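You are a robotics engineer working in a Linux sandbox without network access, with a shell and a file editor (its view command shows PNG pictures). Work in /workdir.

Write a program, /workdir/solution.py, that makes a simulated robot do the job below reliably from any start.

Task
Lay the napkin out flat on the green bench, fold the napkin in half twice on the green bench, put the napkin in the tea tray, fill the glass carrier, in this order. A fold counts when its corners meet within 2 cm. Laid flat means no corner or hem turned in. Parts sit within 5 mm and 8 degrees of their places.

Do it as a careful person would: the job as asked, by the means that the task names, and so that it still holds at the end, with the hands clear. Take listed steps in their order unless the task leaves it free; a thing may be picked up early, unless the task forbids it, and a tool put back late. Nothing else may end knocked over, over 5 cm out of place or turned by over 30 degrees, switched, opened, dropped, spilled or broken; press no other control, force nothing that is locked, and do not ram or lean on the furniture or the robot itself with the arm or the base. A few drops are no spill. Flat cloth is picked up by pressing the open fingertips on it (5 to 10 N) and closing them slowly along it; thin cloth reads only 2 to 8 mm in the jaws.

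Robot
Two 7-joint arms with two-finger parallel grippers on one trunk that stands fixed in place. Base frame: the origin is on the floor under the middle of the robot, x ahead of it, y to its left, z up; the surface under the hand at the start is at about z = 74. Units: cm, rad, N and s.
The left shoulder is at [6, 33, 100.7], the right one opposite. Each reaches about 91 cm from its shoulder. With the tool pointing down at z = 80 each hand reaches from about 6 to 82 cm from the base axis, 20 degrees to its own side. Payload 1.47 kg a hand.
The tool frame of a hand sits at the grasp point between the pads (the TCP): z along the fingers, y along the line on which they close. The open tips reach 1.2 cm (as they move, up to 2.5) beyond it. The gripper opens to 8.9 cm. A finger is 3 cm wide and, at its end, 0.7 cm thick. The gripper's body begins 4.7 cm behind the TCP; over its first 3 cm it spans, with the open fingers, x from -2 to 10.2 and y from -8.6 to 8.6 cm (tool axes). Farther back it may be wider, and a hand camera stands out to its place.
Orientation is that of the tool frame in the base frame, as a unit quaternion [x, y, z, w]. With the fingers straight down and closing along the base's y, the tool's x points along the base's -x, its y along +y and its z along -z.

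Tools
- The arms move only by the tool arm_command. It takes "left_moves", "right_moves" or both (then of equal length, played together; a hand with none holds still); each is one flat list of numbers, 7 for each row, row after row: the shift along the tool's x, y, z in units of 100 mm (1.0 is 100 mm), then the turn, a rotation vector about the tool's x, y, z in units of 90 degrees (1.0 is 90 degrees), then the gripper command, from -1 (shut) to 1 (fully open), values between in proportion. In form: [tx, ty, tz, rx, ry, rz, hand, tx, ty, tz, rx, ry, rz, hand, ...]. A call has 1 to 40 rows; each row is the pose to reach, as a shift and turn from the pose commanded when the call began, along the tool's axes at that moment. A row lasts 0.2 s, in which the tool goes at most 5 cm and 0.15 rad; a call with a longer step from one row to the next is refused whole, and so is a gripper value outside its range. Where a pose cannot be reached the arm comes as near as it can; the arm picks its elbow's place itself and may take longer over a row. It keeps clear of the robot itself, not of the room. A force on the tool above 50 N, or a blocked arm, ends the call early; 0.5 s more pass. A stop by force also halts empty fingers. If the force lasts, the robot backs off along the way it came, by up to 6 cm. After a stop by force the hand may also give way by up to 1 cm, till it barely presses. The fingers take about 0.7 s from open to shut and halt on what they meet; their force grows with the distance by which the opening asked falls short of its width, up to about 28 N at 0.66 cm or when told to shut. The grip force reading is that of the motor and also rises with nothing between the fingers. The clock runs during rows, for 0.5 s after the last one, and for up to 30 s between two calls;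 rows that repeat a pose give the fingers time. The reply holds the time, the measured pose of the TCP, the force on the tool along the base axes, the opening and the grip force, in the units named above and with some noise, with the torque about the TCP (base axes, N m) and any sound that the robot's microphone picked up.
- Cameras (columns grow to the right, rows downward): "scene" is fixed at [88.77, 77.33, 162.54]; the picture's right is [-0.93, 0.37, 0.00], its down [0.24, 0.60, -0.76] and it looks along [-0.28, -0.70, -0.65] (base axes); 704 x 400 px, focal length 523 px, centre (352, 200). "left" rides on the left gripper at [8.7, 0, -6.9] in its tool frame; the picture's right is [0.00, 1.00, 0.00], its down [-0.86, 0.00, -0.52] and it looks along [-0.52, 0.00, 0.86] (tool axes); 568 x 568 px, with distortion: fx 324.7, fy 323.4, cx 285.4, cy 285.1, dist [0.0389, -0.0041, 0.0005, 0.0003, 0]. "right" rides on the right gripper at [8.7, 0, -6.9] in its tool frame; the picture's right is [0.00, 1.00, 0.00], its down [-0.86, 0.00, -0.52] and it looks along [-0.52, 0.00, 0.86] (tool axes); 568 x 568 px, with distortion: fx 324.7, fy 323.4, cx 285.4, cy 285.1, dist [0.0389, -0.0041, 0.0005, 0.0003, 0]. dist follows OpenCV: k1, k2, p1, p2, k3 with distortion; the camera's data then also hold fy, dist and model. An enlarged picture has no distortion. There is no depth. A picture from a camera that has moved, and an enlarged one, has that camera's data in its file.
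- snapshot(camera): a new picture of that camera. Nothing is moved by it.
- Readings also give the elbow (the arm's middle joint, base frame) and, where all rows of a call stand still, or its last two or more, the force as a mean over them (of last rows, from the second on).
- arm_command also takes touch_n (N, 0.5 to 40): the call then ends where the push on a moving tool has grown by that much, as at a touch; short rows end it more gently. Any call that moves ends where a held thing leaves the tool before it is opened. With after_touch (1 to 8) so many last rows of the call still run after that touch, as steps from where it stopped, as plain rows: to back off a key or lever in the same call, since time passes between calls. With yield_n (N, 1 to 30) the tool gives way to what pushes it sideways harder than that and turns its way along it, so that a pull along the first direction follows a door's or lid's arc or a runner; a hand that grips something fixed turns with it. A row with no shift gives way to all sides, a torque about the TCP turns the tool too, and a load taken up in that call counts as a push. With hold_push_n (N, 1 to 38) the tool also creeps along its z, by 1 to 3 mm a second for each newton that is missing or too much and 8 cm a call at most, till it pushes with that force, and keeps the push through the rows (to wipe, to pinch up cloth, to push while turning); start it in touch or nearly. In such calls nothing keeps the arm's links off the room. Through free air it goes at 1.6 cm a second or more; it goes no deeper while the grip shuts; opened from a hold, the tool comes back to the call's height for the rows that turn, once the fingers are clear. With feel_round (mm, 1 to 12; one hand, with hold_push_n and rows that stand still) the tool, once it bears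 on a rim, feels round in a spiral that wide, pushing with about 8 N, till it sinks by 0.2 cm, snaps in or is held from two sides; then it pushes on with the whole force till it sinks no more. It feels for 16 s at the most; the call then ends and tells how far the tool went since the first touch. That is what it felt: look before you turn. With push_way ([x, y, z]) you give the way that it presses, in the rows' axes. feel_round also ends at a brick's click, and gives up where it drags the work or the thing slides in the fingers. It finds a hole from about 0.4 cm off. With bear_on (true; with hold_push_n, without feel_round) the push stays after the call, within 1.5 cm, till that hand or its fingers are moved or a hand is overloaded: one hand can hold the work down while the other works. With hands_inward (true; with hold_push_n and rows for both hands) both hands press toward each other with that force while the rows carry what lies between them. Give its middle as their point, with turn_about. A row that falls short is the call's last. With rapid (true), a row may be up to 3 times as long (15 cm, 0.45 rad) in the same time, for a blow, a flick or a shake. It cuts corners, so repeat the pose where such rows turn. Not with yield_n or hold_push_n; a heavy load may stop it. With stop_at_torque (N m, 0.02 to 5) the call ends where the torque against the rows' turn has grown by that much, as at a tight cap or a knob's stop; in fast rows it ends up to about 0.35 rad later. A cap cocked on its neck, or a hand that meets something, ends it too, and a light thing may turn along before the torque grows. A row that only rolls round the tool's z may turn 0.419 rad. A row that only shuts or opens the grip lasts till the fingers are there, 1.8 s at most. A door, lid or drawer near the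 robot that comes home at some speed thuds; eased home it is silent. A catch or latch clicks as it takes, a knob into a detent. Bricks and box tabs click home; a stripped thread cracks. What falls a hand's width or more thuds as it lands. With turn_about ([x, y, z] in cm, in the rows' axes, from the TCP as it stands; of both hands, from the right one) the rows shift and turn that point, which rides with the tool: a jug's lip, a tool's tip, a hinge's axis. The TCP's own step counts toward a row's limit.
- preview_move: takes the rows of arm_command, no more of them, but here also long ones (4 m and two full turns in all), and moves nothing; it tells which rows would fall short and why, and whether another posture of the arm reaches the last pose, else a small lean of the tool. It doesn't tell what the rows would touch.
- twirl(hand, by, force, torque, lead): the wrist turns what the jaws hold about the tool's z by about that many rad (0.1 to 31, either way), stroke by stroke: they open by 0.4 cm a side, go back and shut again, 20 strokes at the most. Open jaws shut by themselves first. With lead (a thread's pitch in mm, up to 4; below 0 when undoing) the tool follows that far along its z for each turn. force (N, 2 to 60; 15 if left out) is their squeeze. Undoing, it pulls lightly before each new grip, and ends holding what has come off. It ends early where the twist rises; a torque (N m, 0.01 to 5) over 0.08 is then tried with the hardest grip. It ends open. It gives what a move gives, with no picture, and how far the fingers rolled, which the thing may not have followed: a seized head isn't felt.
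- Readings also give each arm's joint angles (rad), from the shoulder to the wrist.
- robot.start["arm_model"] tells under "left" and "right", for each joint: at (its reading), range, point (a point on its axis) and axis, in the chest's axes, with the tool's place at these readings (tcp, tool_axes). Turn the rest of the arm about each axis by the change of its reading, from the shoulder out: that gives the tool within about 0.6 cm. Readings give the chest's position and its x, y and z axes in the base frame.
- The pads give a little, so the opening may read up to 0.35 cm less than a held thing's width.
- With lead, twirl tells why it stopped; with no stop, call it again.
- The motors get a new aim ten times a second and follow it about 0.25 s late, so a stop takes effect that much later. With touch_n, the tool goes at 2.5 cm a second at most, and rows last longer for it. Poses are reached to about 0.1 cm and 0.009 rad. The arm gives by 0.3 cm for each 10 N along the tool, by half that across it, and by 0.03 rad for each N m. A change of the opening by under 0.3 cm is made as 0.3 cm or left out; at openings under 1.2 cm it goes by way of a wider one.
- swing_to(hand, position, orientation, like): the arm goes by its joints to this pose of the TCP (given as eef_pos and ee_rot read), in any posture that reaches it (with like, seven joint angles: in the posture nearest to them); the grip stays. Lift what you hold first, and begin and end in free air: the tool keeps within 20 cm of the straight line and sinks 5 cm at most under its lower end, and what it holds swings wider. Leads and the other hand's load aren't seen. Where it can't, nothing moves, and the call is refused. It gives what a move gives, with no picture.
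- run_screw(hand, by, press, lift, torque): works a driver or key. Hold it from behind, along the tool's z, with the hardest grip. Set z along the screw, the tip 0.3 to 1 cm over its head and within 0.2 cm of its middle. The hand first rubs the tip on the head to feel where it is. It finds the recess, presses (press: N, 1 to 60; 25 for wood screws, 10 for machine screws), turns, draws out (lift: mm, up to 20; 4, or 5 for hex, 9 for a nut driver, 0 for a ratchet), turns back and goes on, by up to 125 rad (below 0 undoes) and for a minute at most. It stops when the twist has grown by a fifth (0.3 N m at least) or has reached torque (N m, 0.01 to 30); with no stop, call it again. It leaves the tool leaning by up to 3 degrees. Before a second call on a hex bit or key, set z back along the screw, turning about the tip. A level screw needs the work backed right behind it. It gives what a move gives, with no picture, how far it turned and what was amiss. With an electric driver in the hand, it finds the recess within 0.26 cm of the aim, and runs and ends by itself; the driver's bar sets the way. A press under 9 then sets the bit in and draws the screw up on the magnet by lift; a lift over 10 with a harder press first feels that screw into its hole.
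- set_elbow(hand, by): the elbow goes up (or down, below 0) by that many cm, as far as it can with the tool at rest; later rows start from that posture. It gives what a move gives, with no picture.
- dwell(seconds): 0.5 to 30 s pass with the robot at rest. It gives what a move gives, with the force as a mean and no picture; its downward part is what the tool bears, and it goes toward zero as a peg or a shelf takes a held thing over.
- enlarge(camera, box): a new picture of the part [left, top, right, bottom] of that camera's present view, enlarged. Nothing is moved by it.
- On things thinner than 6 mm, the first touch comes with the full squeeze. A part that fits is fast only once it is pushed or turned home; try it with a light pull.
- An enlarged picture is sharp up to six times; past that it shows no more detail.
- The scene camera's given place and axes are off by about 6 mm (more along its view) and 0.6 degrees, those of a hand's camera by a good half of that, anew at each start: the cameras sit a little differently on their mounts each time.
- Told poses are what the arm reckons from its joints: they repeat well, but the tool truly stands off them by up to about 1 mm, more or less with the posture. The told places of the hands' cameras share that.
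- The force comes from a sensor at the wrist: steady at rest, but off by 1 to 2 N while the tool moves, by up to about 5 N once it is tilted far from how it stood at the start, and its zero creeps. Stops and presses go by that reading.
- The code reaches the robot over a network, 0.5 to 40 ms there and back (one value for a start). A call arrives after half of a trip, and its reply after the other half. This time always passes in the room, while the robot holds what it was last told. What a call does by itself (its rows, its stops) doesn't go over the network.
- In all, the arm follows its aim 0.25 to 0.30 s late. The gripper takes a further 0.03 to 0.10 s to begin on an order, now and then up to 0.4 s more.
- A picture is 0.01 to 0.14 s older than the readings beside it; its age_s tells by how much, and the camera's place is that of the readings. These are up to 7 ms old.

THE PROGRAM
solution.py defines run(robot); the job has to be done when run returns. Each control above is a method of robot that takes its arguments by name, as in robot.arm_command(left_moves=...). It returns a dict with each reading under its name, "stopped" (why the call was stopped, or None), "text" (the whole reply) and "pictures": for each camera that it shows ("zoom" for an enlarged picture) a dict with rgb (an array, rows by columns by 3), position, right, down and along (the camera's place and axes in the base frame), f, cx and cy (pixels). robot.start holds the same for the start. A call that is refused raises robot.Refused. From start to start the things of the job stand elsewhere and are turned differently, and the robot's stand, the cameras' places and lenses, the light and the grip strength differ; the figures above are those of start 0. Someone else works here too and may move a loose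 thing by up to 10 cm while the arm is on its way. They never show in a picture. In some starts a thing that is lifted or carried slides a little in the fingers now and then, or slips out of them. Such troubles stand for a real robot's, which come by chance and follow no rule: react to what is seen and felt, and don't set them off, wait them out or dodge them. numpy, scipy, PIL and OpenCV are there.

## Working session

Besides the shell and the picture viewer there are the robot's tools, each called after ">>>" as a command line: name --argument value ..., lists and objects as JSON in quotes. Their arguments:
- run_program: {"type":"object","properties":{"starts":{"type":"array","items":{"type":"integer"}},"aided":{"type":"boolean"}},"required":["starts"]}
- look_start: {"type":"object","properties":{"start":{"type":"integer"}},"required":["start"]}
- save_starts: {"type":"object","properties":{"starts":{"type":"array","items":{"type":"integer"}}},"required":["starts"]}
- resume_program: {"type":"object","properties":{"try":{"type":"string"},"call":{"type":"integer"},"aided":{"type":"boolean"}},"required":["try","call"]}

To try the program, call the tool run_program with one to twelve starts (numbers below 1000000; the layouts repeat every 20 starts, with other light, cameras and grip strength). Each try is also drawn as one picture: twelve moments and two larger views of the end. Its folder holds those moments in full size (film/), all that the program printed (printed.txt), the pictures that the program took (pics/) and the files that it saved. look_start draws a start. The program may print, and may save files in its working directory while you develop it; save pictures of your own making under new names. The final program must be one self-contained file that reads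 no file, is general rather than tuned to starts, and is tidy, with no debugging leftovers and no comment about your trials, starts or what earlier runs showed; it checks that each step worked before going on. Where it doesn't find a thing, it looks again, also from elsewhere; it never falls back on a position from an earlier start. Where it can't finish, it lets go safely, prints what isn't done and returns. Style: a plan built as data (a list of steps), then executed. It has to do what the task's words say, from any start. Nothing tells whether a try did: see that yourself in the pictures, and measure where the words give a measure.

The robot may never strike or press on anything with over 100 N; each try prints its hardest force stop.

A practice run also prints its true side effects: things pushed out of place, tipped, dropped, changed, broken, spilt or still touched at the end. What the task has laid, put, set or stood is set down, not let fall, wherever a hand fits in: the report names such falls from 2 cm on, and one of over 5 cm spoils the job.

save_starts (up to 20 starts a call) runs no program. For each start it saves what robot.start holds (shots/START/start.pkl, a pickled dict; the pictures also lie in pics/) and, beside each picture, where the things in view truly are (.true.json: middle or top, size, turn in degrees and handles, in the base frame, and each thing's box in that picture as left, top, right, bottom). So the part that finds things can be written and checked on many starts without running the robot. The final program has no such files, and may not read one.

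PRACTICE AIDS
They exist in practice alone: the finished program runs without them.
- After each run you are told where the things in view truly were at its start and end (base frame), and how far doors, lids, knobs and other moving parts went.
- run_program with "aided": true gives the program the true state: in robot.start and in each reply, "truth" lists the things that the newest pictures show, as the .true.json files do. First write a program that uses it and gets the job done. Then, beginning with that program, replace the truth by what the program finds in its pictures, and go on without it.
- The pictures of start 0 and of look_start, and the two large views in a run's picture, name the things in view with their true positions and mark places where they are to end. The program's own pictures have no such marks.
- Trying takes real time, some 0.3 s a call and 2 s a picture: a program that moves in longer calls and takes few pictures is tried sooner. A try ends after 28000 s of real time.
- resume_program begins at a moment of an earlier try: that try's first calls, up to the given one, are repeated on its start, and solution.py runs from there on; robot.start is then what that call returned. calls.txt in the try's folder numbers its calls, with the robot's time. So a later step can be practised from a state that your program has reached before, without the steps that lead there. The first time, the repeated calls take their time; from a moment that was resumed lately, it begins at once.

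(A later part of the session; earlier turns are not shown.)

```bash
cd /workdir; cat parts/p6_bench.py; cat parts/pa_glasses.py
```

```text
# ---------------------------------------------------------------- what stands where
class Bench:
    """Finds the things on the bench and remembers where they were last seen."""

    def __init__(self, arms):
        self.arms = arms
        self.napkin = self.tray = self.carrier = None
        self.glasses = []           # those that stand on the bench
        self.filled = set()         # the rings of the carrier that hold one
        self.front = 0.0            # x of the bench's front edge
        self.strays = []            # where the last view seemed to show a thing out of place
        self.known = False          # whether all this is up to date

    def posts(self, without=None):
        """Everything that a hand must keep clear of, as upright cylinders."""
        posts = [(*glass, GLASS_RADIUS, GLASS_RIM) for glass in self.glasses if glass is not without]
        posts += [(*ring, FLOOR_RADIUS, RING_HEIGHT + WIRE) for ring in ring_places(self.carrier)]
        posts += [(*ring_places(self.carrier)[ring], GLASS_RADIUS, GLASS_RIM + SEAT) for ring in self.filled]
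        posts.append((*self.carrier[:2], 1.5, HANDLE_TOP - 0.3))
        corners = square(self.tray[:2], self.tray[2], TRAY_HALF - 0.4)
        for a, b in zip(corners, np.roll(corners, 1, 0)):
            posts += [(*point, 0.55, TRAY_RIM) for point in np.linspace(a, b, 26)[1:-1]]
        return np.array(posts)

    def surface(self, xy):
        """The height of what lies under a place."""
        return TRAY_FLOOR if square_distance(xy, self.tray[:2], self.tray[2], TRAY_HALF) < 0 else BENCH

    def view_pose(self, hand, centre, height, yaw):
        """The pose, if any, that has the camera this high over a place and the fingers beside it."""
        for tilt in (16, 22, 10, 4):
            pose = Pose(0, 0, 0, yaw, *(-tilt * unit(yaw)))
            eye = at_height(centre + 0.01 * height * (tilt - 16) * unit(yaw), BENCH + height)
            pose = Pose(*(eye - pose.axes @ CAMERA), yaw, *pose.lean)
            if within_reach(hand, pose):
                return pose
        return None

    def view(self, hand, centre, height, yaws):
        """Look down on a place, from the first of the yaws that the arm reaches, else from nearby."""
        arms, other = self.arms, HANDS[hand == "left"]
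        if not arms.holds(other) and norm(arms.pose(other).xy - centre) < 28:
            arms.park(other)
        for back, yaw in itertools.product(sorted(range(27, -13, -3), key=abs), yaws):
            pose = self.view_pose(hand, centre - back * unit(bearing(hand, centre)), height, yaw)
            if pose is None or arms.holds(other) and gap_between({hand: pose, other: arms.pose(other)}) < 6:
                continue
            if arms.travel({hand: pose.but(grip=0.0) if arms.holds(hand) else pose}):
                return arms.look(hand)
        raise Failure("no view of the bench could be reached")

    def handy_yaws(self, hand, yaws=(90, 180, 270)):
        return sorted(yaws, key=lambda yaw: abs(yaw - self.arms.pose(hand).yaw))

    def survey(self):
        """Find everything from several sides, and from that the errors of the hands' cameras."""
        scene = View(self.arms.robot.start["pictures"]["scene"])
        middle = np.array([50.0, -15.0])
        cloth = Cloth(Map(scene, middle, 45, BENCH + 2, cell=0.25))
        heap = cloth.centre if cloth.found else middle
        tray, carrier = find_tray(scene, middle, 70), find_carrier(scene, middle, 45)
        tray = heap - (0, 30) if tray is None else tray[:2]
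        carrier = heap + (0, 30) if carrier is None else carrier[:2]
        trace("scene", heap, tray, carrier)  # DBG
        self.napkin = heap if self.napkin is None else self.napkin
        self.arms.aside["right"] = tray[1] - 4
        beside = np.array([(self.front_in(scene, heap) + carrier[0]) / 2, carrier[1]])
        tour = [("left", beside, 36, 45), ("left", carrier, 24, 150), ("left", beside, 36, 260)]
        turns = self.handy_yaws("right", (70, 270))
        tour += [("right", tray, 42, turns[0]), ("right", (tray + heap) / 2, 30, 180),
                 ("right", heap + (0, 6), 45, turns[1])]
        search = [("left", np.array([x, y]), 45, 180) for x, y in ((33, 15), (33, 0), (58, 20), (58, 0))]
        search += [("right", np.array([x, y]), 45, 180) for x, y in ((45, -55), (58, -35), (45, -15))]
        views = []
        for count, (hand, centre, height, yaw) in enumerate(tour + search, 1):
            views.append((hand, self.view(hand, centre, height, [yaw, 180])))
            if count >= len(tour) and self.take_stock(views):
                self.known = True
                return
        if self.tray is None:
            raise Failure("the tray or the carrier was not found")
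        self.known = True

    def take_stock(self, views):
        """Calibrate the cameras on these views and note what they show. True if nothing is missing."""
        trays, carriers = ([find(view, view.place[:2], 35) for _, view in views] for find in (find_tray, find_carrier))
        trays, carriers = borne_out(trays), borne_out(carriers)
        if trays is None or carriers is None:
            return False
        self.arms.mounts = calibrate([(hand, view, landmarks(view, tray, carrier))
                                      for (hand, view), tray, carrier in zip(views, trays, carriers)])
        views = [View(view.picture, self.arms.mounts[hand]) for hand, view in views]
        trays, carriers = ([pose for view, rough in zip(views, roughs) if rough is not None
                            and (pose := find(view, rough[:2], 25)) is not None]
                           for find, roughs in ((find_tray, trays), (find_carrier, carriers)))
        if not trays or not carriers:
            return False
        self.tray = trays[0]
        self.note_carrier(carriers[0])
        seen = np.reshape([glass for view in views for glass in find_glasses(view, view.place[:2], 35)
                           if norm(glass - ring_places(self.carrier)).min() > 4.5], (-1, 2))
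        self.glasses = []
        for glass in seen:
            same = seen[norm(seen - glass) < 1]
            if len(same) > 1 and all(norm(glass - known) > 4 for known in self.glasses):
                self.glasses.append(same.mean(0))
        self.front = min(self.front_in(view, view.place[:2]) for view in views)
        trace("stock", self.arms.mounts, "rms %.3f" % calibrate.rms, self.tray, self.carrier, self.glasses, self.front)  # DBG
        return len(self.glasses) + len(self.filled) >= 4

    def front_in(self, view, near):
        """The least x at which a view shows the green bench."""
        chart = Map(view, near, 40, cell=0.5)
        green = ndimage.binary_opening(bare_bench(chart), iterations=2)
        return chart.grid[largest_patch(green, green)][:, 0].min(initial=near[0])

    def note_carrier(self, pose):
        """Note the carrier's pose, with its rings numbered as before. Returns whether it has stayed put."""
        old = pose if self.carrier is None else self.carrier
        self.carrier = np.array([*pose[:2], old[2] + wrap(pose[2] - old[2], 90)])
        return norm(ring_places(self.carrier) - ring_places(old)).max() < 2

    def shows_stray(self, view):
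        """Follow the tray in a view. Returns whether it seems to show a glass or the carrier in a new place."""
        near = view.place[:2]
        tray, carrier = find_tray(view, near), find_carrier(view, near, 35)
        if tray is not None and norm(tray[:2] - self.tray[:2]) > 0.6:
            trace("   tray now", tray, self.tray)  # DBG
            self.tray = tray
        known, before = np.vstack([*self.glasses, ring_places(self.carrier)]), self.strays
        # Seen aslant, the foot of a glass can pass for its mouth.
        self.strays = [glass for glass in find_glasses(view, near, 35)
                       if 1.5 + 0.2 * norm(glass - near) < norm(glass - known).min() < 12]
        if carrier is not None and 1.5 < norm(carrier[:2] - self.carrier[:2]) < 15:
            self.strays.append(carrier[:2])
        if self.strays: trace("   strays", self.strays, near)  # DBG
        if any(norm(place - other) < 1.5 for place in self.strays for other in before):
            raise Moved("a glass or the carrier has been moved")
        return bool(self.strays)

    def see_napkin(self, hand="right", whole=True, height=45.0, z=BENCH + 0.2):
        """The napkin as seen from above, whole if it can be."""
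        best = None
        for attempt, shift in enumerate([(0, 0), (0, 0), (8, 0), (-8, 0), (0, -20), (0, 20)]):
            order = np.roll(self.handy_yaws(hand), -attempt)
            view = self.view(hand, self.napkin + shift, height + 3 * min(attempt, 2), order)
            if self.shows_stray(view) and attempt == 0:
                continue
            cloth = Cloth(Map(view, view.place[:2], 40, z, cell=0.2))
            if cloth.found:
                self.napkin = (cloth.outline.min(0) + cloth.outline.max(0)) / 2
                cloth = Cloth(Map(view, self.napkin, 28, z), self.front + 1.5)
                trace_cloth(cloth)  # DBG
                if cloth.found and (cloth.whole or not whole):
                    return cloth
                if cloth.found and best is not None:
                    return max(best, cloth, key=lambda seen: seen.area)
                best = cloth if cloth.found else None
        raise Failure("the napkin was not found")

    def see_both_ways(self, height, z, aside=(0, 0)):
        """The napkin from above with the hand turned two opposite ways, so that the camera's errors cancel."""
        views = [self.view("right", self.napkin + aside, height, [yaw]) for yaw in self.handy_yaws("right", (90, 270))]
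        try:
            for view in views:
                self.shows_stray(view)
        except Moved:
            self.survey()
        cloths = [Cloth(Map(view, self.napkin, 26, z), self.front + 1.5) for view in views]
        if not all(cloth.found for cloth in cloths):
            raise Failure("the napkin is no longer where it lay")
        for cloth in cloths: trace_cloth(cloth, "both")  # DBG
        return cloths

    def free_spot(self):
        """The centre and turn at which the flat napkin has most room and is well in reach."""
        posts = self.posts()
        nearest = max(32.0, self.front + 3.0) + NAPKIN / 2
        margins = posts[:, 2] + 0.8 * (posts[:, 3] > TRAY_RIM)

        def merit(spot):
            room = (square_distance(posts[:, :2], spot[:2], spot[2], NAPKIN / 2) - margins).min()
            return min(room, 2 + 0.2 * (room - 2)) - 0.1 * (spot[0] - nearest) - 0.04 * abs(spot[2])

        spots = itertools.product(nearest + np.arange(0, 4, 1.5),
                                  np.arange(self.tray[1] + 24, self.tray[1] + 48, 0.25), range(-10, 11, 2))
        spot = max(map(np.array, spots), key=merit)
        return spot[:2], spot[2]


# ---------------------------------------------------------------- filling the carrier
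GRIP_HEIGHT = GLASS_RIM - 0.6       # height of the TCP when it holds a standing glass
SEAT = 0.4                          # a glass stands this much higher in the carrier
CARRY = GRIP_HEIGHT + 18.0          # at this height the glass is clear of the carrier's handle


class Loader:
    """Stands the glasses in the rings of the carrier."""

    def __init__(self, arms, bench):
        self.arms, self.bench = arms, bench
        self.taken = None           # the hand that has a glass, and its pose where it took it

    def grip_pose(self, hand, xy, lean, opening, posts, liked):
        """The cheapest pose round a glass at xy, with its price; it is inf if there is none."""
        best = (np.inf, None)
        for yaw in bearing(hand, xy) + np.arange(30, 331, 6):
            pose = Pose(*xy, GRIP_HEIGHT + abs(lean) / 18, yaw, *(lean * unit(yaw)), opening)
            if within_reach(hand, pose) and within_reach(hand, pose.but(z=pose.z + 6)):
                room = clearance(pose.but(z=pose.z + SEAT), posts)
                price = 3 * max(0.0, 1.2 - room) + abs(yaw - liked) / 200 + norm(xy - SHOULDER[hand][:2]) / 50
                if room > 0.15 and price < best[0]:
                    best = (price, pose)
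        return best

    def choose(self):
        """The hand, glass and ring for the next move, and the poses at the glass and at the ring."""
        bench, rings = self.bench, ring_places(self.bench.carrier)
        if not bench.glasses:
            raise Moved("no glass was found standing on the bench")
        ring = max(set(range(4)) - bench.filled, key=lambda ring: rings[ring][0])
        for lean, hand in itertools.product((0, -6, 6, -12, 12, -18, 18, -24, 24), HANDS):
            price, place = self.grip_pose(hand, rings[ring], lean, 6.3, bench.posts(), 180)
            if place is not None:
                price, pick, glass = min(((*self.grip_pose(hand, glass, lean, 7.2, bench.posts(glass), place.yaw),
                                           glass) for glass in bench.glasses), key=lambda entry: entry[0])
                if pick is not None:
                    return hand, glass, ring, pick, place
        raise Failure("no glass and ring are both in reach")

    def load_glass(self):
        hand, glass, ring, pick, place = self.choose()
        trace("glass", hand, glass, ring, pick.numbers, place.numbers)  # DBG
        self.take(hand, glass, pick)
        self.stand(hand, ring, place)

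    def make_room(self):
        """Set aside the glasses that the swinging napkin could catch, and the carrier if it leaves no room."""
        bench = self.bench
        for _ in range(6):
            spot = (*bench.free_spot(), NAPKIN / 2)
            glass = min(bench.glasses, key=lambda glass: square_distance(glass, *spot), default=None)
            room = square_distance(ring_places(bench.carrier), *spot).min() - FLOOR_RADIUS
            trace("rooms", spot, room, [square_distance(g, *spot) - 3 for g in bench.glasses])  # DBG
            if glass is not None and square_distance(glass, *spot) < GLASS_RADIUS + 6.5:
                self.shift_glass(glass)
            elif room < 2.1:
                self.shift_carrier(min(8.0, 2 * (2.9 - room)))
            else:
                return

    def shift_carrier(self, length):
        """Lift the carrier by its handle, set it down farther to the left and look where it stands."""
        arms, bench, carrier = self.arms, self.bench, self.bench.carrier
        glasses, rings = np.reshape(bench.glasses, (-1, 2)), ring_places(carrier)
        shift = max(length * unit(np.arange(30, 121, 10)), key=lambda shift: 0.3 * shift[1]
                    + min(8.5, norm(rings[:, None] + shift - glasses).min(initial=8.5)))
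        pose = Pose(*carrier[:2], HANDLE_TOP - 0.3, 90 + wrap(carrier[2], 90), grip=6.0)
        if not arms.travel({"left": pose.raised(8)}) or self.lower("left", pose, 4) > 0.4:
            raise Moved("the hand did not get round the carrier's handle")
        pose = pose.but(grip=0.0)
        arms.move({"left": pose})
        trace("   handle", arms.width("left"), shift)  # DBG
        if arms.holds("left"):
            goal = pose.but(xy=pose.xy + shift)
            arms.move({"left": pose.raised(0.6)}, {"left": goal.raised(0.6)}, {"left": goal.raised(-0.1)},
                      step=0.5, touch_n=8)
        self.release("left")
        seen = find_carrier(bench.view("left", carrier[:2] + shift, 28, [150, 90]), carrier[:2] + shift, 20)
        trace("   carrier", seen)  # DBG
        if seen is None:
            raise Moved("the carrier is not where it was set down")
        bench.note_carrier(seen)

    def shift_glass(self, glass):
        """Stand a glass on the nearest free place beyond the others."""
        arms, bench = self.arms, self.bench
        posts = bench.posts(glass)
        places = [place for shift in itertools.product(range(-12, 25, 2), range(12, 40, 2))
                  if (place := glass + shift)[0] > bench.front + 6 and 40 < norm(place - SHOULDER["left"][:2]) < 60
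                  and (norm(posts[:, :2] - place) - posts[:, 2]).min() > 8]
        price, pose = self.grip_pose("left", glass, 0, 7.2, posts, 90)
        if pose is None or not places:
            raise Failure("a glass stands in the napkin's way")
        goal = pose.but(xy=min(places, key=lambda place: norm(place - glass)), z=pose.z - 0.5, grip=0.0)
        self.take("left", glass, pose)
        if not arms.travel({"left": self.over("left", goal)}) or self.lower("left", goal, 3) > 2.8:
            raise Failure("a glass could not be set aside")
        self.check_grip("left")
        self.release("left")
        bench.glasses.append(goal.xy)

    def over(self, hand, pose):
        return leant_to_reach(hand, pose.but(z=CARRY))

    def lower(self, hand, pose, touch):
        """Go straight down to a pose till something is felt. Returns how far above it the hand stopped."""
        self.arms.move({hand: pose.but(z=pose.z + 6)}, {hand: pose}, step=1.0, touch_n=touch)
        return self.arms.pose(hand).z - pose.z

    def rise(self, hand):
        pose = self.arms.pose(hand)
        self.arms.move({hand: pose.but(z=max(pose.z, GRIP_HEIGHT + 6))}, {hand: self.over(hand, pose)}, step=2.5)

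    def take(self, hand, glass, pose):
        """Look at a glass with the hand turned as it will grip it, so that the camera's errors cancel; lift it."""
        arms, bench = self.arms, self.bench
        seen = find_glasses(bench.view(hand, glass, 30, [pose.yaw, 180]), glass, 8)
        trace("   seen", seen)  # DBG
        if not any(norm(place - glass) < 1.2 for place in seen):
            raise Moved("a glass is no longer where it stood")
        pose = pose.but(xy=min(seen, key=lambda place: norm(place - glass)))
        if not arms.travel({hand: self.over(hand, pose)}) or self.lower(hand, pose, 4) > 0.4:
            raise Failure("the hand did not get round the glass")
        arms.move({hand: pose.but(grip=0.0)})
        self.taken = hand, pose
        trace("   gripped", arms.width(hand), arms.pose(hand).z)  # DBG
        if not 4.7 < arms.width(hand) < 5.9:
            raise Failure("the glass was not gripped")
        bench.glasses = [other for other in bench.glasses if other is not glass]
        self.rise(hand)

    def check_grip(self, hand):
        trace("   carrying", self.arms.width(hand), self.arms.force(hand))  # DBG
        if self.arms.width(hand) < 4.5:
            raise Moved("a glass slipped from the fingers")

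    def stand(self, hand, ring, pose):
        """Lower the glass into a ring till it stands on the carrier's floor, and let it go."""
        arms, bench = self.arms, self.bench
        self.check_grip(hand)
        carrier = find_carrier(bench.view(hand, bench.carrier[:2], 35, [pose.yaw, 180]), bench.carrier[:2], 20)
        trace("   carrier", carrier)  # DBG
        if carrier is None or not bench.note_carrier(carrier):
            raise Moved("the carrier is no longer where it stood")
        pose = pose.but(xy=ring_places(bench.carrier)[ring], z=pose.z + SEAT - 0.6, grip=0.0)
        if not arms.travel({hand: self.over(hand, pose)}):
            raise Failure("the hand did not get over the carrier")
        short = self.lower(hand, pose, 3)
        trace("   lowered", short, arms.force(hand), arms.pose(hand).xy - pose.xy)  # DBG
        self.check_grip(hand)
        if short > 2.8:
            raise Failure("a glass did not go into its ring")
        self.release(hand)
        bench.filled.add(ring)

    def release(self, hand):
        self.arms.move({hand: self.arms.pose(hand).but(grip=6.3), "rows": 3})
        self.taken = None
        self.rise(hand)

    def give_up(self):
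        """Stand a glass that is still held back where it came from."""
        if self.taken:
            hand, pose = self.taken
            if self.arms.holds(hand) and self.arms.pose(hand).z > pose.z + 0.5:
                self.rise(hand)
                pose = pose.but(z=pose.z - 0.5, grip=0.0)
                self.arms.travel({hand: self.over(hand, pose)})
                self.lower(hand, pose, 3)
            self.release(hand)
```

```bash
cd /workdir; cat dev/x22.py; cat dev/dbg.py; cat dev/g5.py; cat dev/g7.py; cat dev/build.py; cat dev/mkrs.py
```

```text
def gap_now(n):
    C=own(); return np.sort(norm(C[:,None]-C)[np.triu_indices(4,1)])[n]
def run(robot):
    global LEAD
    v=int(os.getcwd().split('start')[-1]); robot=Spy(robot); rnd=random.Random(v); EXP['until']=430
    arms=Arms(robot); bench=Bench(arms); S=Spreader(arms,bench); F=Folder(arms,bench,S); L=Loader(arms,bench); fails=0
    while fails<6 and DBG['t']<EXP['until']:
        try:
            if not bench.known: bench.survey()
            LEAD=(0.25,rnd.choice([-0.15,0.1])); EXP.update(shift1=LEAD[0],shift2=LEAD[1]); trace('EXP',EXP)
            L.make_room(); S.lay_flat(); trace('DONE lay_flat'); trace('FLAT',0,own().tolist())
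            F.fold_once(); F.look_at_strip()
            if gap_now(1)>2.0 and DBG['t']<300: trace('UNFOLD strip'); F.open_strip(); continue
            F.fold_again(); F.look_at_stack()
            if gap_now(5)<3.0: F.put_in_tray(); F.look_at_stack()
            if DBG['t']>EXP['until']-90: break
            trace('UNFOLD stack'); F.open_stack()
        except Failure as e:
            trace('FAIL',e); fails+=1; L.give_up(); S.fingers.give_up(); S.held={}
            if isinstance(e,Moved): bench.known=False
        except Exception as e:
            import traceback; trace('FAIL EXC',traceback.format_exc()); fails+=3; S.fingers.give_up(); S.held={}
import time as _time, pickle as _pickle
np.set_printoptions(precision=2,suppress=True,linewidth=220)
_T0=_time.time(); DBG={'n':0,'robot':None,'truth':None,'t':0,'call':0}
def trace(*a):
    import re
    line=' '.join(['%.0f'%DBG['t']]+[str(v) for v in a])
    line=re.sub(r'np.float\d+\(([^)]*)\)',r'\1',line).replace('array(','').replace('])',']').replace("'",'')
    line=re.sub(r'(\d\.\d\d)\d+',r'\1',re.sub(r' +',' ',line)).replace('[ ','[').replace(' ,',',').replace(' ]',']')
    with open('log.txt','a') as f: print(line,file=f)
def truth(name='napkin'):
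    return [t for t in DBG['truth'] or [] if t['name']==name]
def own():
    t=truth(); return np.array(t[0]['own_corners']) if t else None
def trace_move(arms,goal):
    r=arms.reading; DBG['t']=r['time_s']
    odd=[l[:200] for l in r['text'].split('\n') if 'short' in l or 'sound' in l]
    with open('moves.txt','a') as f:
        print(DBG['call'],'%.1f'%r['time_s'],'real %.0f'%(_time.time()-_T0),*[f"{h[0]} {arms.pose(h).numbers[:6].round(1)} w{arms.width(h)} F{r[h+'_wrist_force']} J{np.degrees(r[h+'_joint angles']).round().astype(int)}" for h in goal],r['stopped'] or '',*odd,file=f)
    if odd or r['stopped'] and not ('as was asked' in r['stopped'] and min(g.z for g in goal.values())>100): trace('   !!',(r['stopped'] or '')[:90],*odd,*[g.numbers for g in goal.values()])
def trace_truth(tag):
    t=truth()
    if t: trace(tag,'call',DBG['call'],'truth',t[0]['own_corners'],t[0]['lies_open'],t[0]['top_z'])
def save(im,tag):
    DBG['n']+=1; cv2.putText(im,'%d %s t%.0f c%d'%(DBG['n'],tag,DBG['t'],DBG['call']),(4,im.shape[0]-6),0,0.5,(255,255,255),1,cv2.LINE_AA); cv2.imwrite('d%02d_%s.jpg'%(DBG['n'],tag),im)
def trace_cloth(c,tag='top',extra=()):
    save(draw_cloth(c,truth=own(),extra=extra),tag)
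    if tag=='top': trace_truth('   seen area %.0f whole %s'%(c.area,c.found and c.whole))
class Spy:
    def __init__(s,robot): s._r=robot; s.Refused=robot.Refused; s.start=robot.start; DBG['truth']=robot.start.get('truth'); DBG['t']=robot.start.get('time_s',0)
    def __getattr__(s,k):
        def call(**kw):
            DBG['call']+=1
            o=getattr(s._r,k)(**kw)
            if o.get('truth'):
                names={t['name'] for t in o['truth']}
                for t in o['truth']:
                    old=[u for u in DBG.setdefault('seen',[]) if u['name']==t['name']]
                    if t['name']!='napkin' and 'centre' in t and not any(norm(np.subtract(u['centre'],t['centre']))<0.7 for u in old):
                        if len(old)>=(4 if 'glass' == t['name'][-5:] else 1) and t['centre'][2]<81: trace('   MOVED',t['name'],t['centre'],t.get('tilt'),'call',DBG['call'])
                        DBG['seen'].append(t)
                DBG['truth']=o['truth']+[t for t in DBG['truth'] or [] if t['name'] not in names]
            return o
        return call
def trace_gaps(tag):
    C=own()
    if C is None: return
    D=norm(C[:,None]-C)
    trace(tag,'call',DBG['call'],C.tolist(),truth()[0]['lies_open'],truth()[0]['top_z'],'pairs',np.sort(D[np.triu_indices(4,1)])[[0,1,5]])
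def trace_fold(tag,c,way):
    trace_gaps(tag); trace('   frame',*c.frame(way),'area %.3f'%(c.area/NAPKIN**2),'mid',[t['centre'] for t in truth()])
    save(draw_cloth(Cloth(Map(c.chart.view,c.centre,20 if tag=='fold1' else 14,c.chart.z,cell=0.08 if tag=='fold1' else 0.056)),tips=[],truth=own()),tag)
def dump_views(tag,cloths,way,margins=None):
    DBG['v']=DBG.get('v',0)+1
    _pickle.dump(dict(tag=tag,way=way,margins=margins,exp=dict(EXP),t=DBG['t'],own=own(),truth=truth(),views=[({**c.chart.view.picture,'rgb':cv2.imencode('.png',c.chart.view.picture['rgb'])[1]},c.chart.view.place,c.chart.view.axes,c.centre,c.chart.z) for c in cloths]),open('views%02d_%s.pkl'%(DBG['v'],tag),'wb'))
exec(open('/workdir/dev/lv.py').read())
np.set_printoptions(precision=1,suppress=True,linewidth=200,floatmode='fixed',sign=' ')
R=pickle.load(open('/workdir/viz/stacks.pkl','rb'))
G=np.mgrid[-24:7:0.2,-24:7:0.2].reshape(2,-1).T
def local(w,pts):
    g=np.tile([-8.0,-8.0],(len(pts),1)); J=np.linalg.inv(w.at(np.array([[-7,-8],[-8,-7.]]))-w.at((-8,-8)))
    for _ in range(6): g=g+(pts-w.at(g))@J
    return g
def feats(o,w):
    u,v=local(w,o).T
    Pu=u[(v>-5)].max(); Pv=v[u>-5].max(); N=-u[v>-9].min(); F=-np.median(v[(u>-5)&(u<-1)&(v<-8)]); F2=-np.median(v[(u>-14)&(u<-10)&(v<-8)])
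    N2=-np.median(u[(v>-14)&(v<-10)&(u<-8)]); Pv2=v[u<-10].max(); dent=-(u+v).max()/1.414
    return np.array([Pu,Pv,N,F,N2,F2,Pv2,dent])
out=[]
for f,gap,C,way,m,V in sorted(R,key=lambda r:r[1]):
    ws=[(o,Weave(*x)) for o,a,fr,x in V if x]
    if not ws: print(f[14:],'%.1f'%gap,'none'); continue
    X=np.mean([feats(o,w) for o,w in ws],0); L=np.mean([local(w,C[:,:2]) for o,w in ws],0); L=L[np.argsort(norm(L))]
    print('%-33s'%f[14:-4],'%4.1f'%gap,'u',L[:,0],'v',L[:,1],'Pu Pv N F N2 F2 Pv2 dent',X,'%.0f'%np.mean([a for o,a,fr,x in V]))
    out.append((f,gap,X))
pickle.dump(out,open('/workdir/viz/stackfeat.pkl','wb'))
exec(open('/workdir/dev/lv.py').read())
np.set_printoptions(precision=1,suppress=True,linewidth=200,floatmode='fixed',sign=' ')
def local(w,pts):
    g=np.tile([-8.0,-8.0],(len(pts),1)); J=np.linalg.inv(w.at(np.array([[-7,-8],[-8,-7.]]))-w.at((-8,-8)))
    for _ in range(6): g=g+(pts-w.at(g))@J
    return g
seen=set(); out=[]
for f in sorted(glob.glob('/workdir/runs/*/views*_strip.pkl')):
    d=pickle.load(open(f,'rb')); key=d['own'].tobytes()
    if key in seen: continue
    seen.add(key)
    d,cs=load_views(f,24); C=d['own']; way=d['way']+180; m=d.get('margins'); S=np.array([16.4,33.5])
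    if m is None:
        c=[(sum(norm(C[:,:2]-w.at(p)).min() for p in ((0,0),(0,-33.5))),m) for m in itertools.product((0.46,2.89),repeat=2) for c in cs[:1] if (w:=c.top_layer(way,np.array(m),S))]
        m=np.array(min(c)[1]) if c else np.array([.46,.46])
    V=[(c.outline,c.top_layer(way,m,S)) for c in cs]; V=[x for x in V if x[1]]
    if not V: print(f,'none',np.sort(norm(C[:,None]-C)[np.triu_indices(4,1)])[1]); continue
    for side in (0,1):
        X=[];Ls=[]
        for o,w in V:
            u,v=local(w,o).T; L=local(w,C[:,:2])
            if side: v=-33.5-v; L[:,1]=-33.5-L[:,1]
            L=L[np.argsort(-L[:,1])[:2]]; Ls.append(L[np.argsort(norm(L))])
            X.append([u[v>-6].max(),v[u>-6].max(),-np.median(u[(v>-5)&(v<-1)&(u<-8)]),-(u+v).max()/1.414,len(w.found)])
        L=np.mean(Ls,0); out.append((norm(L[1]-L[0]),f[14:-10],side,L[0],L[1],np.mean(X,0)))
for r in sorted(out,key=lambda r:r[0]): print('%.1f'%r[0],*r[1:])
pickle.dump(out,open('/workdir/viz/stripfeat.pkl','wb'))
import sys,glob,re
# build.py final | build.py dev [extra.py]
src=''.join(open(f).read() for f in sorted(glob.glob('/workdir/parts/p*.py')))
if sys.argv[1]=='final':
    src='\n'.join(l for l in src.split('\n') if not l.endswith('# DBG')).rstrip()+'\n'
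else:
    src+=open('/workdir/dev/draw.py').read()+open('/workdir/dev/dbg.py').read()+''.join(open(f).read() for f in sys.argv[2:])
compile(src,'s','exec'); open('/workdir/solution.py','w').write(src); print(len(src.split('\n')),'lines')
# mkrs.py RUN_startS ... : writes dev/rs.py with the bench state of those runs
import sys,re
out={}
for name in sys.argv[1:]:
    L=[l for l in open(f'/workdir/runs/{name}/log.txt') if ' stock ' in l][-1]
    n=[float(v) for v in re.findall(r'-?\d+\.?\d*',L.split('stock')[1])]
    out[int(name.split('start')[1])]=n
open('/workdir/dev/rs.py','w').write('STOCK=%r\n'%out+'''
import os
def ticket():
    for i in range(999):
        try: os.close(os.open('/tmp/ticket_%d'%i,os.O_CREAT|os.O_EXCL)); return i
        except FileExistsError: pass
def restore(robot):
    robot=Spy(robot); arms=Arms(robot); b=Bench(arms); n=np.array(STOCK[int(os.getcwd().split('start')[-1])])
    arms.mounts={'left':n[:6],'right':n[6:12]}; b.tray=n[13:16]; b.carrier=n[16:19]; b.glasses=list(n[19:27].reshape(4,2)); b.front=n[-1]; b.known=True
    b.napkin=np.array(truth()[0]['centre'][:2]); arms.aside['right']=b.tray[1]-4
    return arms,b
def shot(arms,hand,tag):
    save(np.ascontiguousarray(arms.look(hand).picture['rgb'][...,::-1]),'s_'+tag)
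def zoom(arms,tag,at,half=60):
    c=View(arms.robot.snapshot(camera='scene')['pictures']['scene']).pixels(at).astype(int)
    im=arms.robot.enlarge(camera='scene',box=[int(v) for v in (c[0]-half,c[1]-half,c[0]+half,c[1]+half)])['pictures']['zoom']['rgb']
    save(np.ascontiguousarray(im[...,::-1]),'s_'+tag)
''')
```

```bash
cd /workdir; cat parts/p1_geometry.py; cat parts/p5_arms.py
```

```text
"""Lay a napkin flat, fold it twice, put it in the tea tray and fill the glass carrier.

Lengths are in cm and angles in degrees, all in the robot's base frame.
"""
import contextlib
import itertools
import math
from dataclasses import dataclass, replace
from functools import cached_property

import cv2
import numpy as np
from scipy import ndimage, optimize
from scipy.interpolate import RBFInterpolator
from scipy.spatial import cKDTree
from scipy.spatial.transform import Rotation

# ---------------------------------------------------------------- sizes
BENCH = 74.0                        # height of the bench top
NAPKIN = 33.5                       # side of the napkin
CHECK, STRIPE = 3.35, 0.92          # period of its checks, width of a stripe
TRAY_HALF, TRAY_BASE, TRAY_ROUND = 12.4, 12.0, 1.8      # half widths, corner radius
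TRAY_RIM, TRAY_FLOOR = BENCH + 2.2, BENCH + 0.4
GLASS_RADIUS, GLASS_RIM = 2.7, BENCH + 8.0
RING_RADIUS, RING_OFFSET, RING_HEIGHT = 2.76, 5.2, BENCH + 4.55
WIRE, FLOOR_RADIUS, HANDLE_TOP = 0.16, 3.0, BENCH + 13.3

SHOULDER = {"left": np.array([6.0, 33.0, 100.7]), "right": np.array([6.0, -33.0, 100.7])}
HANDS = tuple(SHOULDER)
SIDE = {"left": 1, "right": -1}
CLEAR = BENCH + 20.0                # a hand travels over everything at this height
OPEN = 8.9                          # widest opening of the jaws
CAMERA = np.array([8.7, 0.0, -6.9])  # place of a hand's camera in its tool frame


class Failure(Exception):
    """A step could not be done."""


class Moved(Failure):
    """Something is no longer where it was last seen."""


# ---------------------------------------------------------------- geometry
def unit(angle):
    """Unit vector(s) in the plane of the bench."""
    return np.stack([np.cos(np.radians(angle)), np.sin(np.radians(angle))], -1)


def heading(vector):
    return np.degrees(np.arctan2(vector[..., 1], vector[..., 0]))


def norm(vector):
    return np.linalg.norm(vector, axis=-1)


def wrap(angle, period=360.0):
    return (angle + period / 2) % period - period / 2


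def turned(vector, angle):
    return norm(vector) * unit(heading(vector) + angle)


def between(start, goal, share):
    return start + share * (goal - start)


def at_height(xy, z):
    xy = np.asarray(xy, float)
    return np.concatenate([xy, np.broadcast_to(z, xy.shape[:-1])[..., None]], -1)


def crossing(point_a, way_a, point_b, way_b):
    """Where two lines in the plane meet."""
    return point_a + way_a * np.linalg.solve(np.array([way_a, -way_b]).T, point_b - point_a)[0]


def square(centre, turn, half):
    """Corners of a square: near left, near right, far right, far left at turn 0."""
    return centre + half * math.sqrt(2) * unit(turn + np.array([135.0, 225.0, 315.0, 45.0]))


def square_distance(xy, centre, turn, half):
    """Signed distance of points from a square's outline, below 0 inside."""
    local = np.abs((xy - centre) @ unit(turn + np.array([0.0, 90.0])).T) - half
    return norm(np.maximum(local, 0)) + np.minimum(local.max(-1), 0)


# ---------------------------------------------------------------- poses of a hand
@dataclass(frozen=True)
class Pose:
    """A hand's pose. The jaws close across yaw; lean is the way the fingers point off the vertical."""
    x: float
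    y: float
    z: float
    yaw: float = 90.0
    lean_x: float = 0.0
    lean_y: float = 0.0
    grip: float = OPEN

    @property
    def xy(self):
        return np.array([self.x, self.y])

    @property
    def place(self):
        return np.array([self.x, self.y, self.z])

    @property
    def lean(self):
        return np.array([self.lean_x, self.lean_y])

    @cached_property
    def axes(self):
        tilt = cv2.Rodrigues(np.radians([self.lean_y, -self.lean_x, 0.0]))[0]
        cos, sin = unit(self.yaw)
        return tilt @ np.array([[-cos, -sin, 0], [-sin, cos, 0], [0, 0, -1]])

    @property
    def tip(self):
        """The point between the fingertips."""
        return self.place + tip_length(self.grip) * self.axes[:, 2]

    @property
    def numbers(self):
        return np.array([self.x, self.y, self.z, self.yaw, self.lean_x, self.lean_y, self.grip])

    def but(self, xy=None, lean=None, **changes):
        if xy is not None:
            changes.update(x=xy[0], y=xy[1])
        if lean is not None:
            changes.update(lean_x=lean[0], lean_y=lean[1])
        return replace(self, **changes)

    def raised(self, height):
        return self.but(z=self.z + height)

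    def over(self, height, surface=BENCH):
        """The same pose with the lowest point of the fingertips that high over a surface."""
        down = np.abs(self.axes[2])
        return self.but(z=surface + height + down @ [1.0, self.grip / 2 + 0.5, tip_length(self.grip)])

    def tip_at(self, xy):
        """The same pose with the point between the fingertips over xy."""
        return self.but(xy=xy - tip_length(self.grip) * self.axes[:2, 2])


def tip_length(grip):
    """How far the fingertips reach beyond the TCP."""
    return np.interp(grip, (0, 2, 4.5, 6, 7.5, OPEN), (2.55, 2.55, 2.4, 2.15, 1.75, 1.2))


def wrist_of(hand, pose):
    along = pose.axes[:, 2]
    flange = pose.place - 24.7 * along
    across = SHOULDER[hand] - flange
    across = across - (across @ along) * along
    return flange + 7.6 * across / norm(across)


def bearing(hand, xy):
    return heading(xy - SHOULDER[hand][:2])


def elbow_of(hand, wrist):
    """The place of the elbow when it stands straight up between shoulder and wrist."""
    span = norm(wrist - SHOULDER[hand])
    way = (wrist - SHOULDER[hand]) / span
    up = np.array([0, 0, 1.0]) - way[2] * way
    along = np.clip((span ** 2 + 29.8 ** 2 - 35.1 ** 2) / (2 * span), -29.8, 29.8)
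    return SHOULDER[hand] + along * way + math.sqrt(29.8 ** 2 - along ** 2) * up / norm(up)


def within_reach(hand, pose):
    """Whether the arm takes this pose: wrist bent, last joint inside its range, camera off the bench."""
    wrist = wrist_of(hand, pose)
    forearm = wrist - elbow_of(hand, wrist)
    return (14 < norm(wrist - SHOULDER[hand]) < 62.7 and forearm @ pose.axes[:, 2] < 0.9 * norm(forearm)
            and norm((wrist - SHOULDER[hand])[:2]) > 10 and norm(pose.xy - SHOULDER[hand][:2]) > 24
            and 22 < pose.yaw - bearing(hand, pose.xy) < 338
            and pose.z + pose.axes[2] @ (10.9, 0, -6.3) > BENCH + 1.8)


def leant_to_reach(hand, pose):
    """The pose with as much outward lean added as the arm needs to reach it."""
    for extra in range(0, 60, 2):
        leant = pose.but(lean=pose.lean + extra * unit(bearing(hand, pose.xy)))
        if norm(wrist_of(hand, leant) - SHOULDER[hand]) < 61.5 or norm(leant.lean) > 52:
            break
    return leant


def tips_pose(hand, xy, height, yaw, grip=0.0, lean=(0, 0)):
    """The pose that has the fingertips this high over xy, leaning outward if the reach asks for it."""
    for extra in range(0, 60, 2):
        pose = Pose(0, 0, 0, yaw, *(lean + extra * unit(bearing(hand, xy))), grip).over(height).tip_at(xy)
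        if norm(wrist_of(hand, pose) - SHOULDER[hand]) < 61.5 or norm(pose.lean) > 52:
            break
    return pose


def hand_points(pose):
    """Points that fill the shape of the fingers, the gripper and its camera."""
    half, tip = pose.grip / 2, tip_length(pose.grip)
    flare = 5.0 + 0.8 * half
    boxes = [((-2.3, 2.3), (-flare, flare), (-8, -4.4)), ((-3.7, 3.7), (-5.2, 5.2), (-15, -8)),
             ((-5.6, -3.7), (-2.5, 2.5), (-12, -7.7)), ((7.4, 10.9), (-1.5, 1.5), (-10, -6.3)),
             ((3.7, 9), (0, 0), (-12, -12))]
    for side in (-1, 1):
        boxes += [((-1.5, 1.5), (side * half, side * (half + 0.7)), (tip - 0.8, tip)),
                  ((-1.5, 1.5), (side * half, side * (half + 1.4)), (-1.5, tip - 0.8)),
                  ((-1.8, 1.8), (side * half, side * (half + 3.0)), (-4.4, -2.5))]
    points = [np.stack(np.meshgrid(*[np.linspace(a, b, 1 + math.ceil(abs(b - a) / 1.6)) for a, b in box]), -1)
              for box in boxes]
    return pose.place + np.vstack([box.reshape(-1, 3) for box in points]) @ pose.axes.T


def arm_points(hand, pose):
    """Points along the middle of the wrist and the forearm, with the elbow up."""
    wrist = wrist_of(hand, pose)
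    stem = pose.place - np.arange(16, 29, 3)[:, None] * pose.axes[:, 2]
    return np.vstack([stem, np.linspace(wrist, elbow_of(hand, wrist), 12)])


def gap_between(poses):
    """The least distance between the two arms."""
    parts = [[(hand_points(poses[hand]), 0.3), (arm_points(hand, poses[hand]), 5.0)] for hand in HANDS]
    return min(cKDTree(a).query(b)[0].min() - ra - rb for (a, ra), (b, rb) in itertools.product(*parts))


def leant_apart(poses):
    """Poses with the wrists leant to their own sides, as far as is needed to keep the arms apart."""
    for extra in range(0, 36, 4):
        leant = {hand: leant_to_reach(hand, pose.but(lean_y=pose.lean_y - extra * SIDE[hand]))
                 for hand, pose in poses.items()}
        if len(poses) < 2 or gap_between(leant) > 6:
            break
    return leant


def distance_from(posts, points):
    """The least distance of points from upright cylinders, given as rows (x, y, radius, top)."""
    points = points[:, None]
    beside, above = norm(points[..., :2] - posts[:, :2]) - posts[:, 2], points[..., 2] - posts[:, 3]
    outside = np.hypot(np.maximum(beside, 0), np.maximum(above, 0))
    return (outside + np.minimum(np.maximum(beside, above), 0)).min(initial=99.0)


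def clearance(pose, posts):
    return distance_from(posts, hand_points(pose))


# ---------------------------------------------------------------- moving the arms
class Arms:
    """Moves both arms through poses and keeps their newest readings."""

    def __init__(self, robot):
        self.robot, self.reading = robot, robot.start
        self.grip = {hand: self.width(hand) if robot.start[hand + "_gripper_force"] < 8 else 0.0
                     for hand in HANDS}
        self.mounts = {hand: np.zeros(6) for hand in HANDS}
        self.aside = {"left": 36.0, "right": -45.0}     # y at which an idle hand waits

    def width(self, hand):
        return self.reading[hand + "_gripper_width"]

    def holds(self, hand):
        """Whether a hand is shut on something."""
        return self.grip[hand] == 0 and self.width(hand) > 0.07

    def force(self, hand):
        return np.array(self.reading[hand + "_wrist_force"])

    def pose(self, hand):
        place = np.array(self.reading[hand + "_eef_pos"], float)
        axes = Rotation.from_quat(self.reading[hand + "_ee_rot"]).as_matrix()
        lean = axes[:2, 2] / np.sinc(np.arccos(np.clip(-axes[2, 2], -1, 1)) / np.pi) * 180 / np.pi
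        yaw = -heading((Pose(0, 0, 0, 0, *lean).axes.T @ axes)[:2, 0])
        roll = np.degrees(self.reading[hand + "_joint angles"][6]) * SIDE[hand]
        rough = bearing(hand, place[:2]) + 180 + roll
        return Pose(*place, rough + wrap(yaw - rough), *lean, self.grip[hand])

    def look(self, hand):
        return View(self.robot.snapshot(camera=hand)["pictures"][hand], self.mounts[hand])

    def move(self, *stops, step=4.5, fast=False, **options):
        """Go through stops, each a dict of poses by hand, with "step" for its own cm per row.

        Returns why the move was stopped, or None.
        """
        now = {hand: self.pose(hand).numbers for hand in HANDS if any(hand in stop for stop in stops)}
        rows = []
        for stop in stops:
            goal = {hand: stop[hand].numbers if hand in stop else now[hand] for hand in now}
            count = stop.get("rows", 1)
            for hand in now:
                change = goal[hand] - now[hand]
                count = max(count, math.ceil(norm(change[:3]) / stop.get("step", 9.0 if fast else step)),
                            math.ceil(norm(change[3:6]) / (20 if fast else 7.5)))
            rows += [{hand: Pose(*(now[hand] + (goal[hand] - now[hand]) * (k + 1) / count)) for hand in now}
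                     for k in range(count)]
            now = goal
        while rows:
            count = 1
            while count < min(len(rows), 40) and all(
                    np.abs(pose.numbers - rows[0][hand].numbers)[3:6].sum() < 150
                    for hand, pose in rows[count].items()):
                count += 1
            part, rows = rows[:count], rows[count:]
            moves = {hand + "_moves": [number for row in part for number in self.row(hand, row[hand])]
                     for hand in now}
            try:
                self.reading = self.robot.arm_command(**moves, **options, **({"rapid": True} if fast else {}))
            except self.robot.Refused as refusal:
                trace("refused", refusal)  # DBG
                return str(refusal)
            trace_move(self, part[-1])  # DBG
            self.grip.update({hand: pose.grip for hand, pose in part[-1].items()})
            if self.reading["stopped"]:
                return self.reading["stopped"]
            if "out of reach" in self.reading["text"]:
                return "out of reach"
        return None

    def row(self, hand, goal):
        """A pose as a row of arm_command."""
        now = self.pose(hand)
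        turn = Rotation.from_matrix(now.axes.T @ goal.axes).as_rotvec()
        numbers = [*((goal.place - now.place) @ now.axes / 10), *(turn / (np.pi / 2)),
                   np.clip(2 * goal.grip / OPEN - 1, -1, 1)]
        return [float(number) for number in numbers]

    def arrived(self, poses, slack=0.5):
        return all(norm(self.pose(hand).place - pose.place) < slack
                   and norm((self.pose(hand).numbers - pose.numbers)[3:6]) < 4 for hand, pose in poses.items())

    def untwist(self, hand):
        """Swing an arm whose joints have drifted back to the posture with the elbow straight up."""
        joints = self.reading[hand + "_joint angles"]
        if self.holds(hand) or abs(joints[2]) < 0.7 and abs(joints[4]) < 1.4 and joints[5] > 0:
            return
        pose, side = self.pose(hand), SIDE[hand]
        way = bearing(hand, pose.xy)
        pose = pose.but(z=max(pose.z, CLEAR + 4), yaw=np.clip(pose.yaw, way + 40, way + 320))
        pose = leant_to_reach(hand, pose)
        like = np.radians([-side * way, 0, 0, 120, 0, 70, side * (pose.yaw - way - 180)])
        try:
            self.reading = self.robot.swing_to(hand=hand, position=pose.place.tolist(), like=like.tolist(),
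                                               orientation=Rotation.from_matrix(pose.axes).as_quat().tolist())
            trace_move(self, {hand: pose})  # DBG
        except self.robot.Refused as refusal:
            trace("refused swing", refusal)  # DBG
            return

    def raise_elbows(self):
        """Bring up an elbow that has swung aside, toward the other arm."""
        for hand in HANDS:
            upright = elbow_of(hand, wrist_of(hand, self.pose(hand)))
            if SIDE[hand] * (upright - self.reading[hand + "_elbow"])[1] > 9:
                trace("   elbow", hand, upright, self.reading[hand + "_elbow"])  # DBG
                with contextlib.suppress(self.robot.Refused):
                    self.reading = self.robot.set_elbow(hand=hand, by=20)
                trace("   elbow now", self.reading[hand + "_elbow"], self.reading["time_s"])  # DBG

    def least_gap(self, *stops):
        """The least distance between the arms on the way through stops."""
        now, gaps = {hand: self.pose(hand) for hand in HANDS}, []
        for stop in stops:
            goal = {**now, **stop}
            gaps += [gap_between({hand: Pose(*between(now[hand].numbers, goal[hand].numbers, share))
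                                  for hand in HANDS}) for share in np.linspace(0, 1, 7)[1:]]
            now = goal
        return min(gaps)

    def route(self, poses):
        """Stops that lead to poses and keep the arms apart, by a bow to the side if need be; or None."""
        now = {hand: self.pose(hand) for hand in HANDS}
        need = min(5.0, gap_between(now), max(1.5, gap_between({**now, **poses}))) - 0.5
        for bow in (0, 8, 16):
            wide = [{hand: leant_to_reach(hand, ends[hand].but(y=ends[hand].y + bow * SIDE[hand]))
                     for hand in poses} for ends in (now, poses)]
            stops = wide * bool(bow) + [poses]
            if self.least_gap(*stops) > need:
                return stops
        trace("   no route", self.least_gap(poses), need)  # DBG
        return None

    def withdraw(self):
        """Raise both hands, after drawing the left one out from under the right arm if it is there."""
        self.raise_elbows()
        left, right = (self.pose(hand) for hand in HANDS)

        def stops(aside):
            drawn = {"left": left.but(y=left.y + aside, z=left.z + aside / 4), "right": right.raised(aside / 2)}
            return drawn, {hand: leant_to_reach(hand, pose.but(z=CLEAR)) for hand, pose in drawn.items()}

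        self.move(*max(map(stops, (0, 8, 16, 24)), key=lambda way: min(4.0, self.least_gap(*way))), step=4.0)

    def park(self, hand):
        """Take a hand to the side, out of the other hand's way."""
        pose = Pose(38, self.aside[hand], CLEAR + 8, np.clip(self.pose(hand).yaw, 60, 270), grip=self.grip[hand])
        if norm(self.pose(hand).place - pose.place) > 2:
            self.travel({hand: pose}, make_way=False)

    def travel(self, poses, make_way=True):
        """Take hands to poses, over everything on the bench. Returns whether they got there."""
        high = poses
        if any(pose.z < CLEAR for pose in poses.values()):
            high = leant_apart({hand: pose.but(z=max(pose.z, CLEAR)) for hand, pose in poses.items()})
        for _ in range(2):
            low = {hand: self.pose(hand) for hand in poses if self.pose(hand).z < CLEAR - 0.5}
            if low:
                self.move(leant_apart({hand: pose.but(z=CLEAR) for hand, pose in low.items()}), fast=True)
            for hand in HANDS:
                if make_way and hand not in poses and not self.holds(hand) and self.least_gap(high, poses) < 12:
                    self.park(hand)
            for hand in poses:
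                self.untwist(hand)
            self.raise_elbows()
            stops = self.route(high)
            if stops is None:
                return False
            if high != poses:
                stops += [high, {**poses, "step": 5.0}]
            if self.move(*stops, fast=True) is None and self.arrived(poses):
                return True
        return False
```

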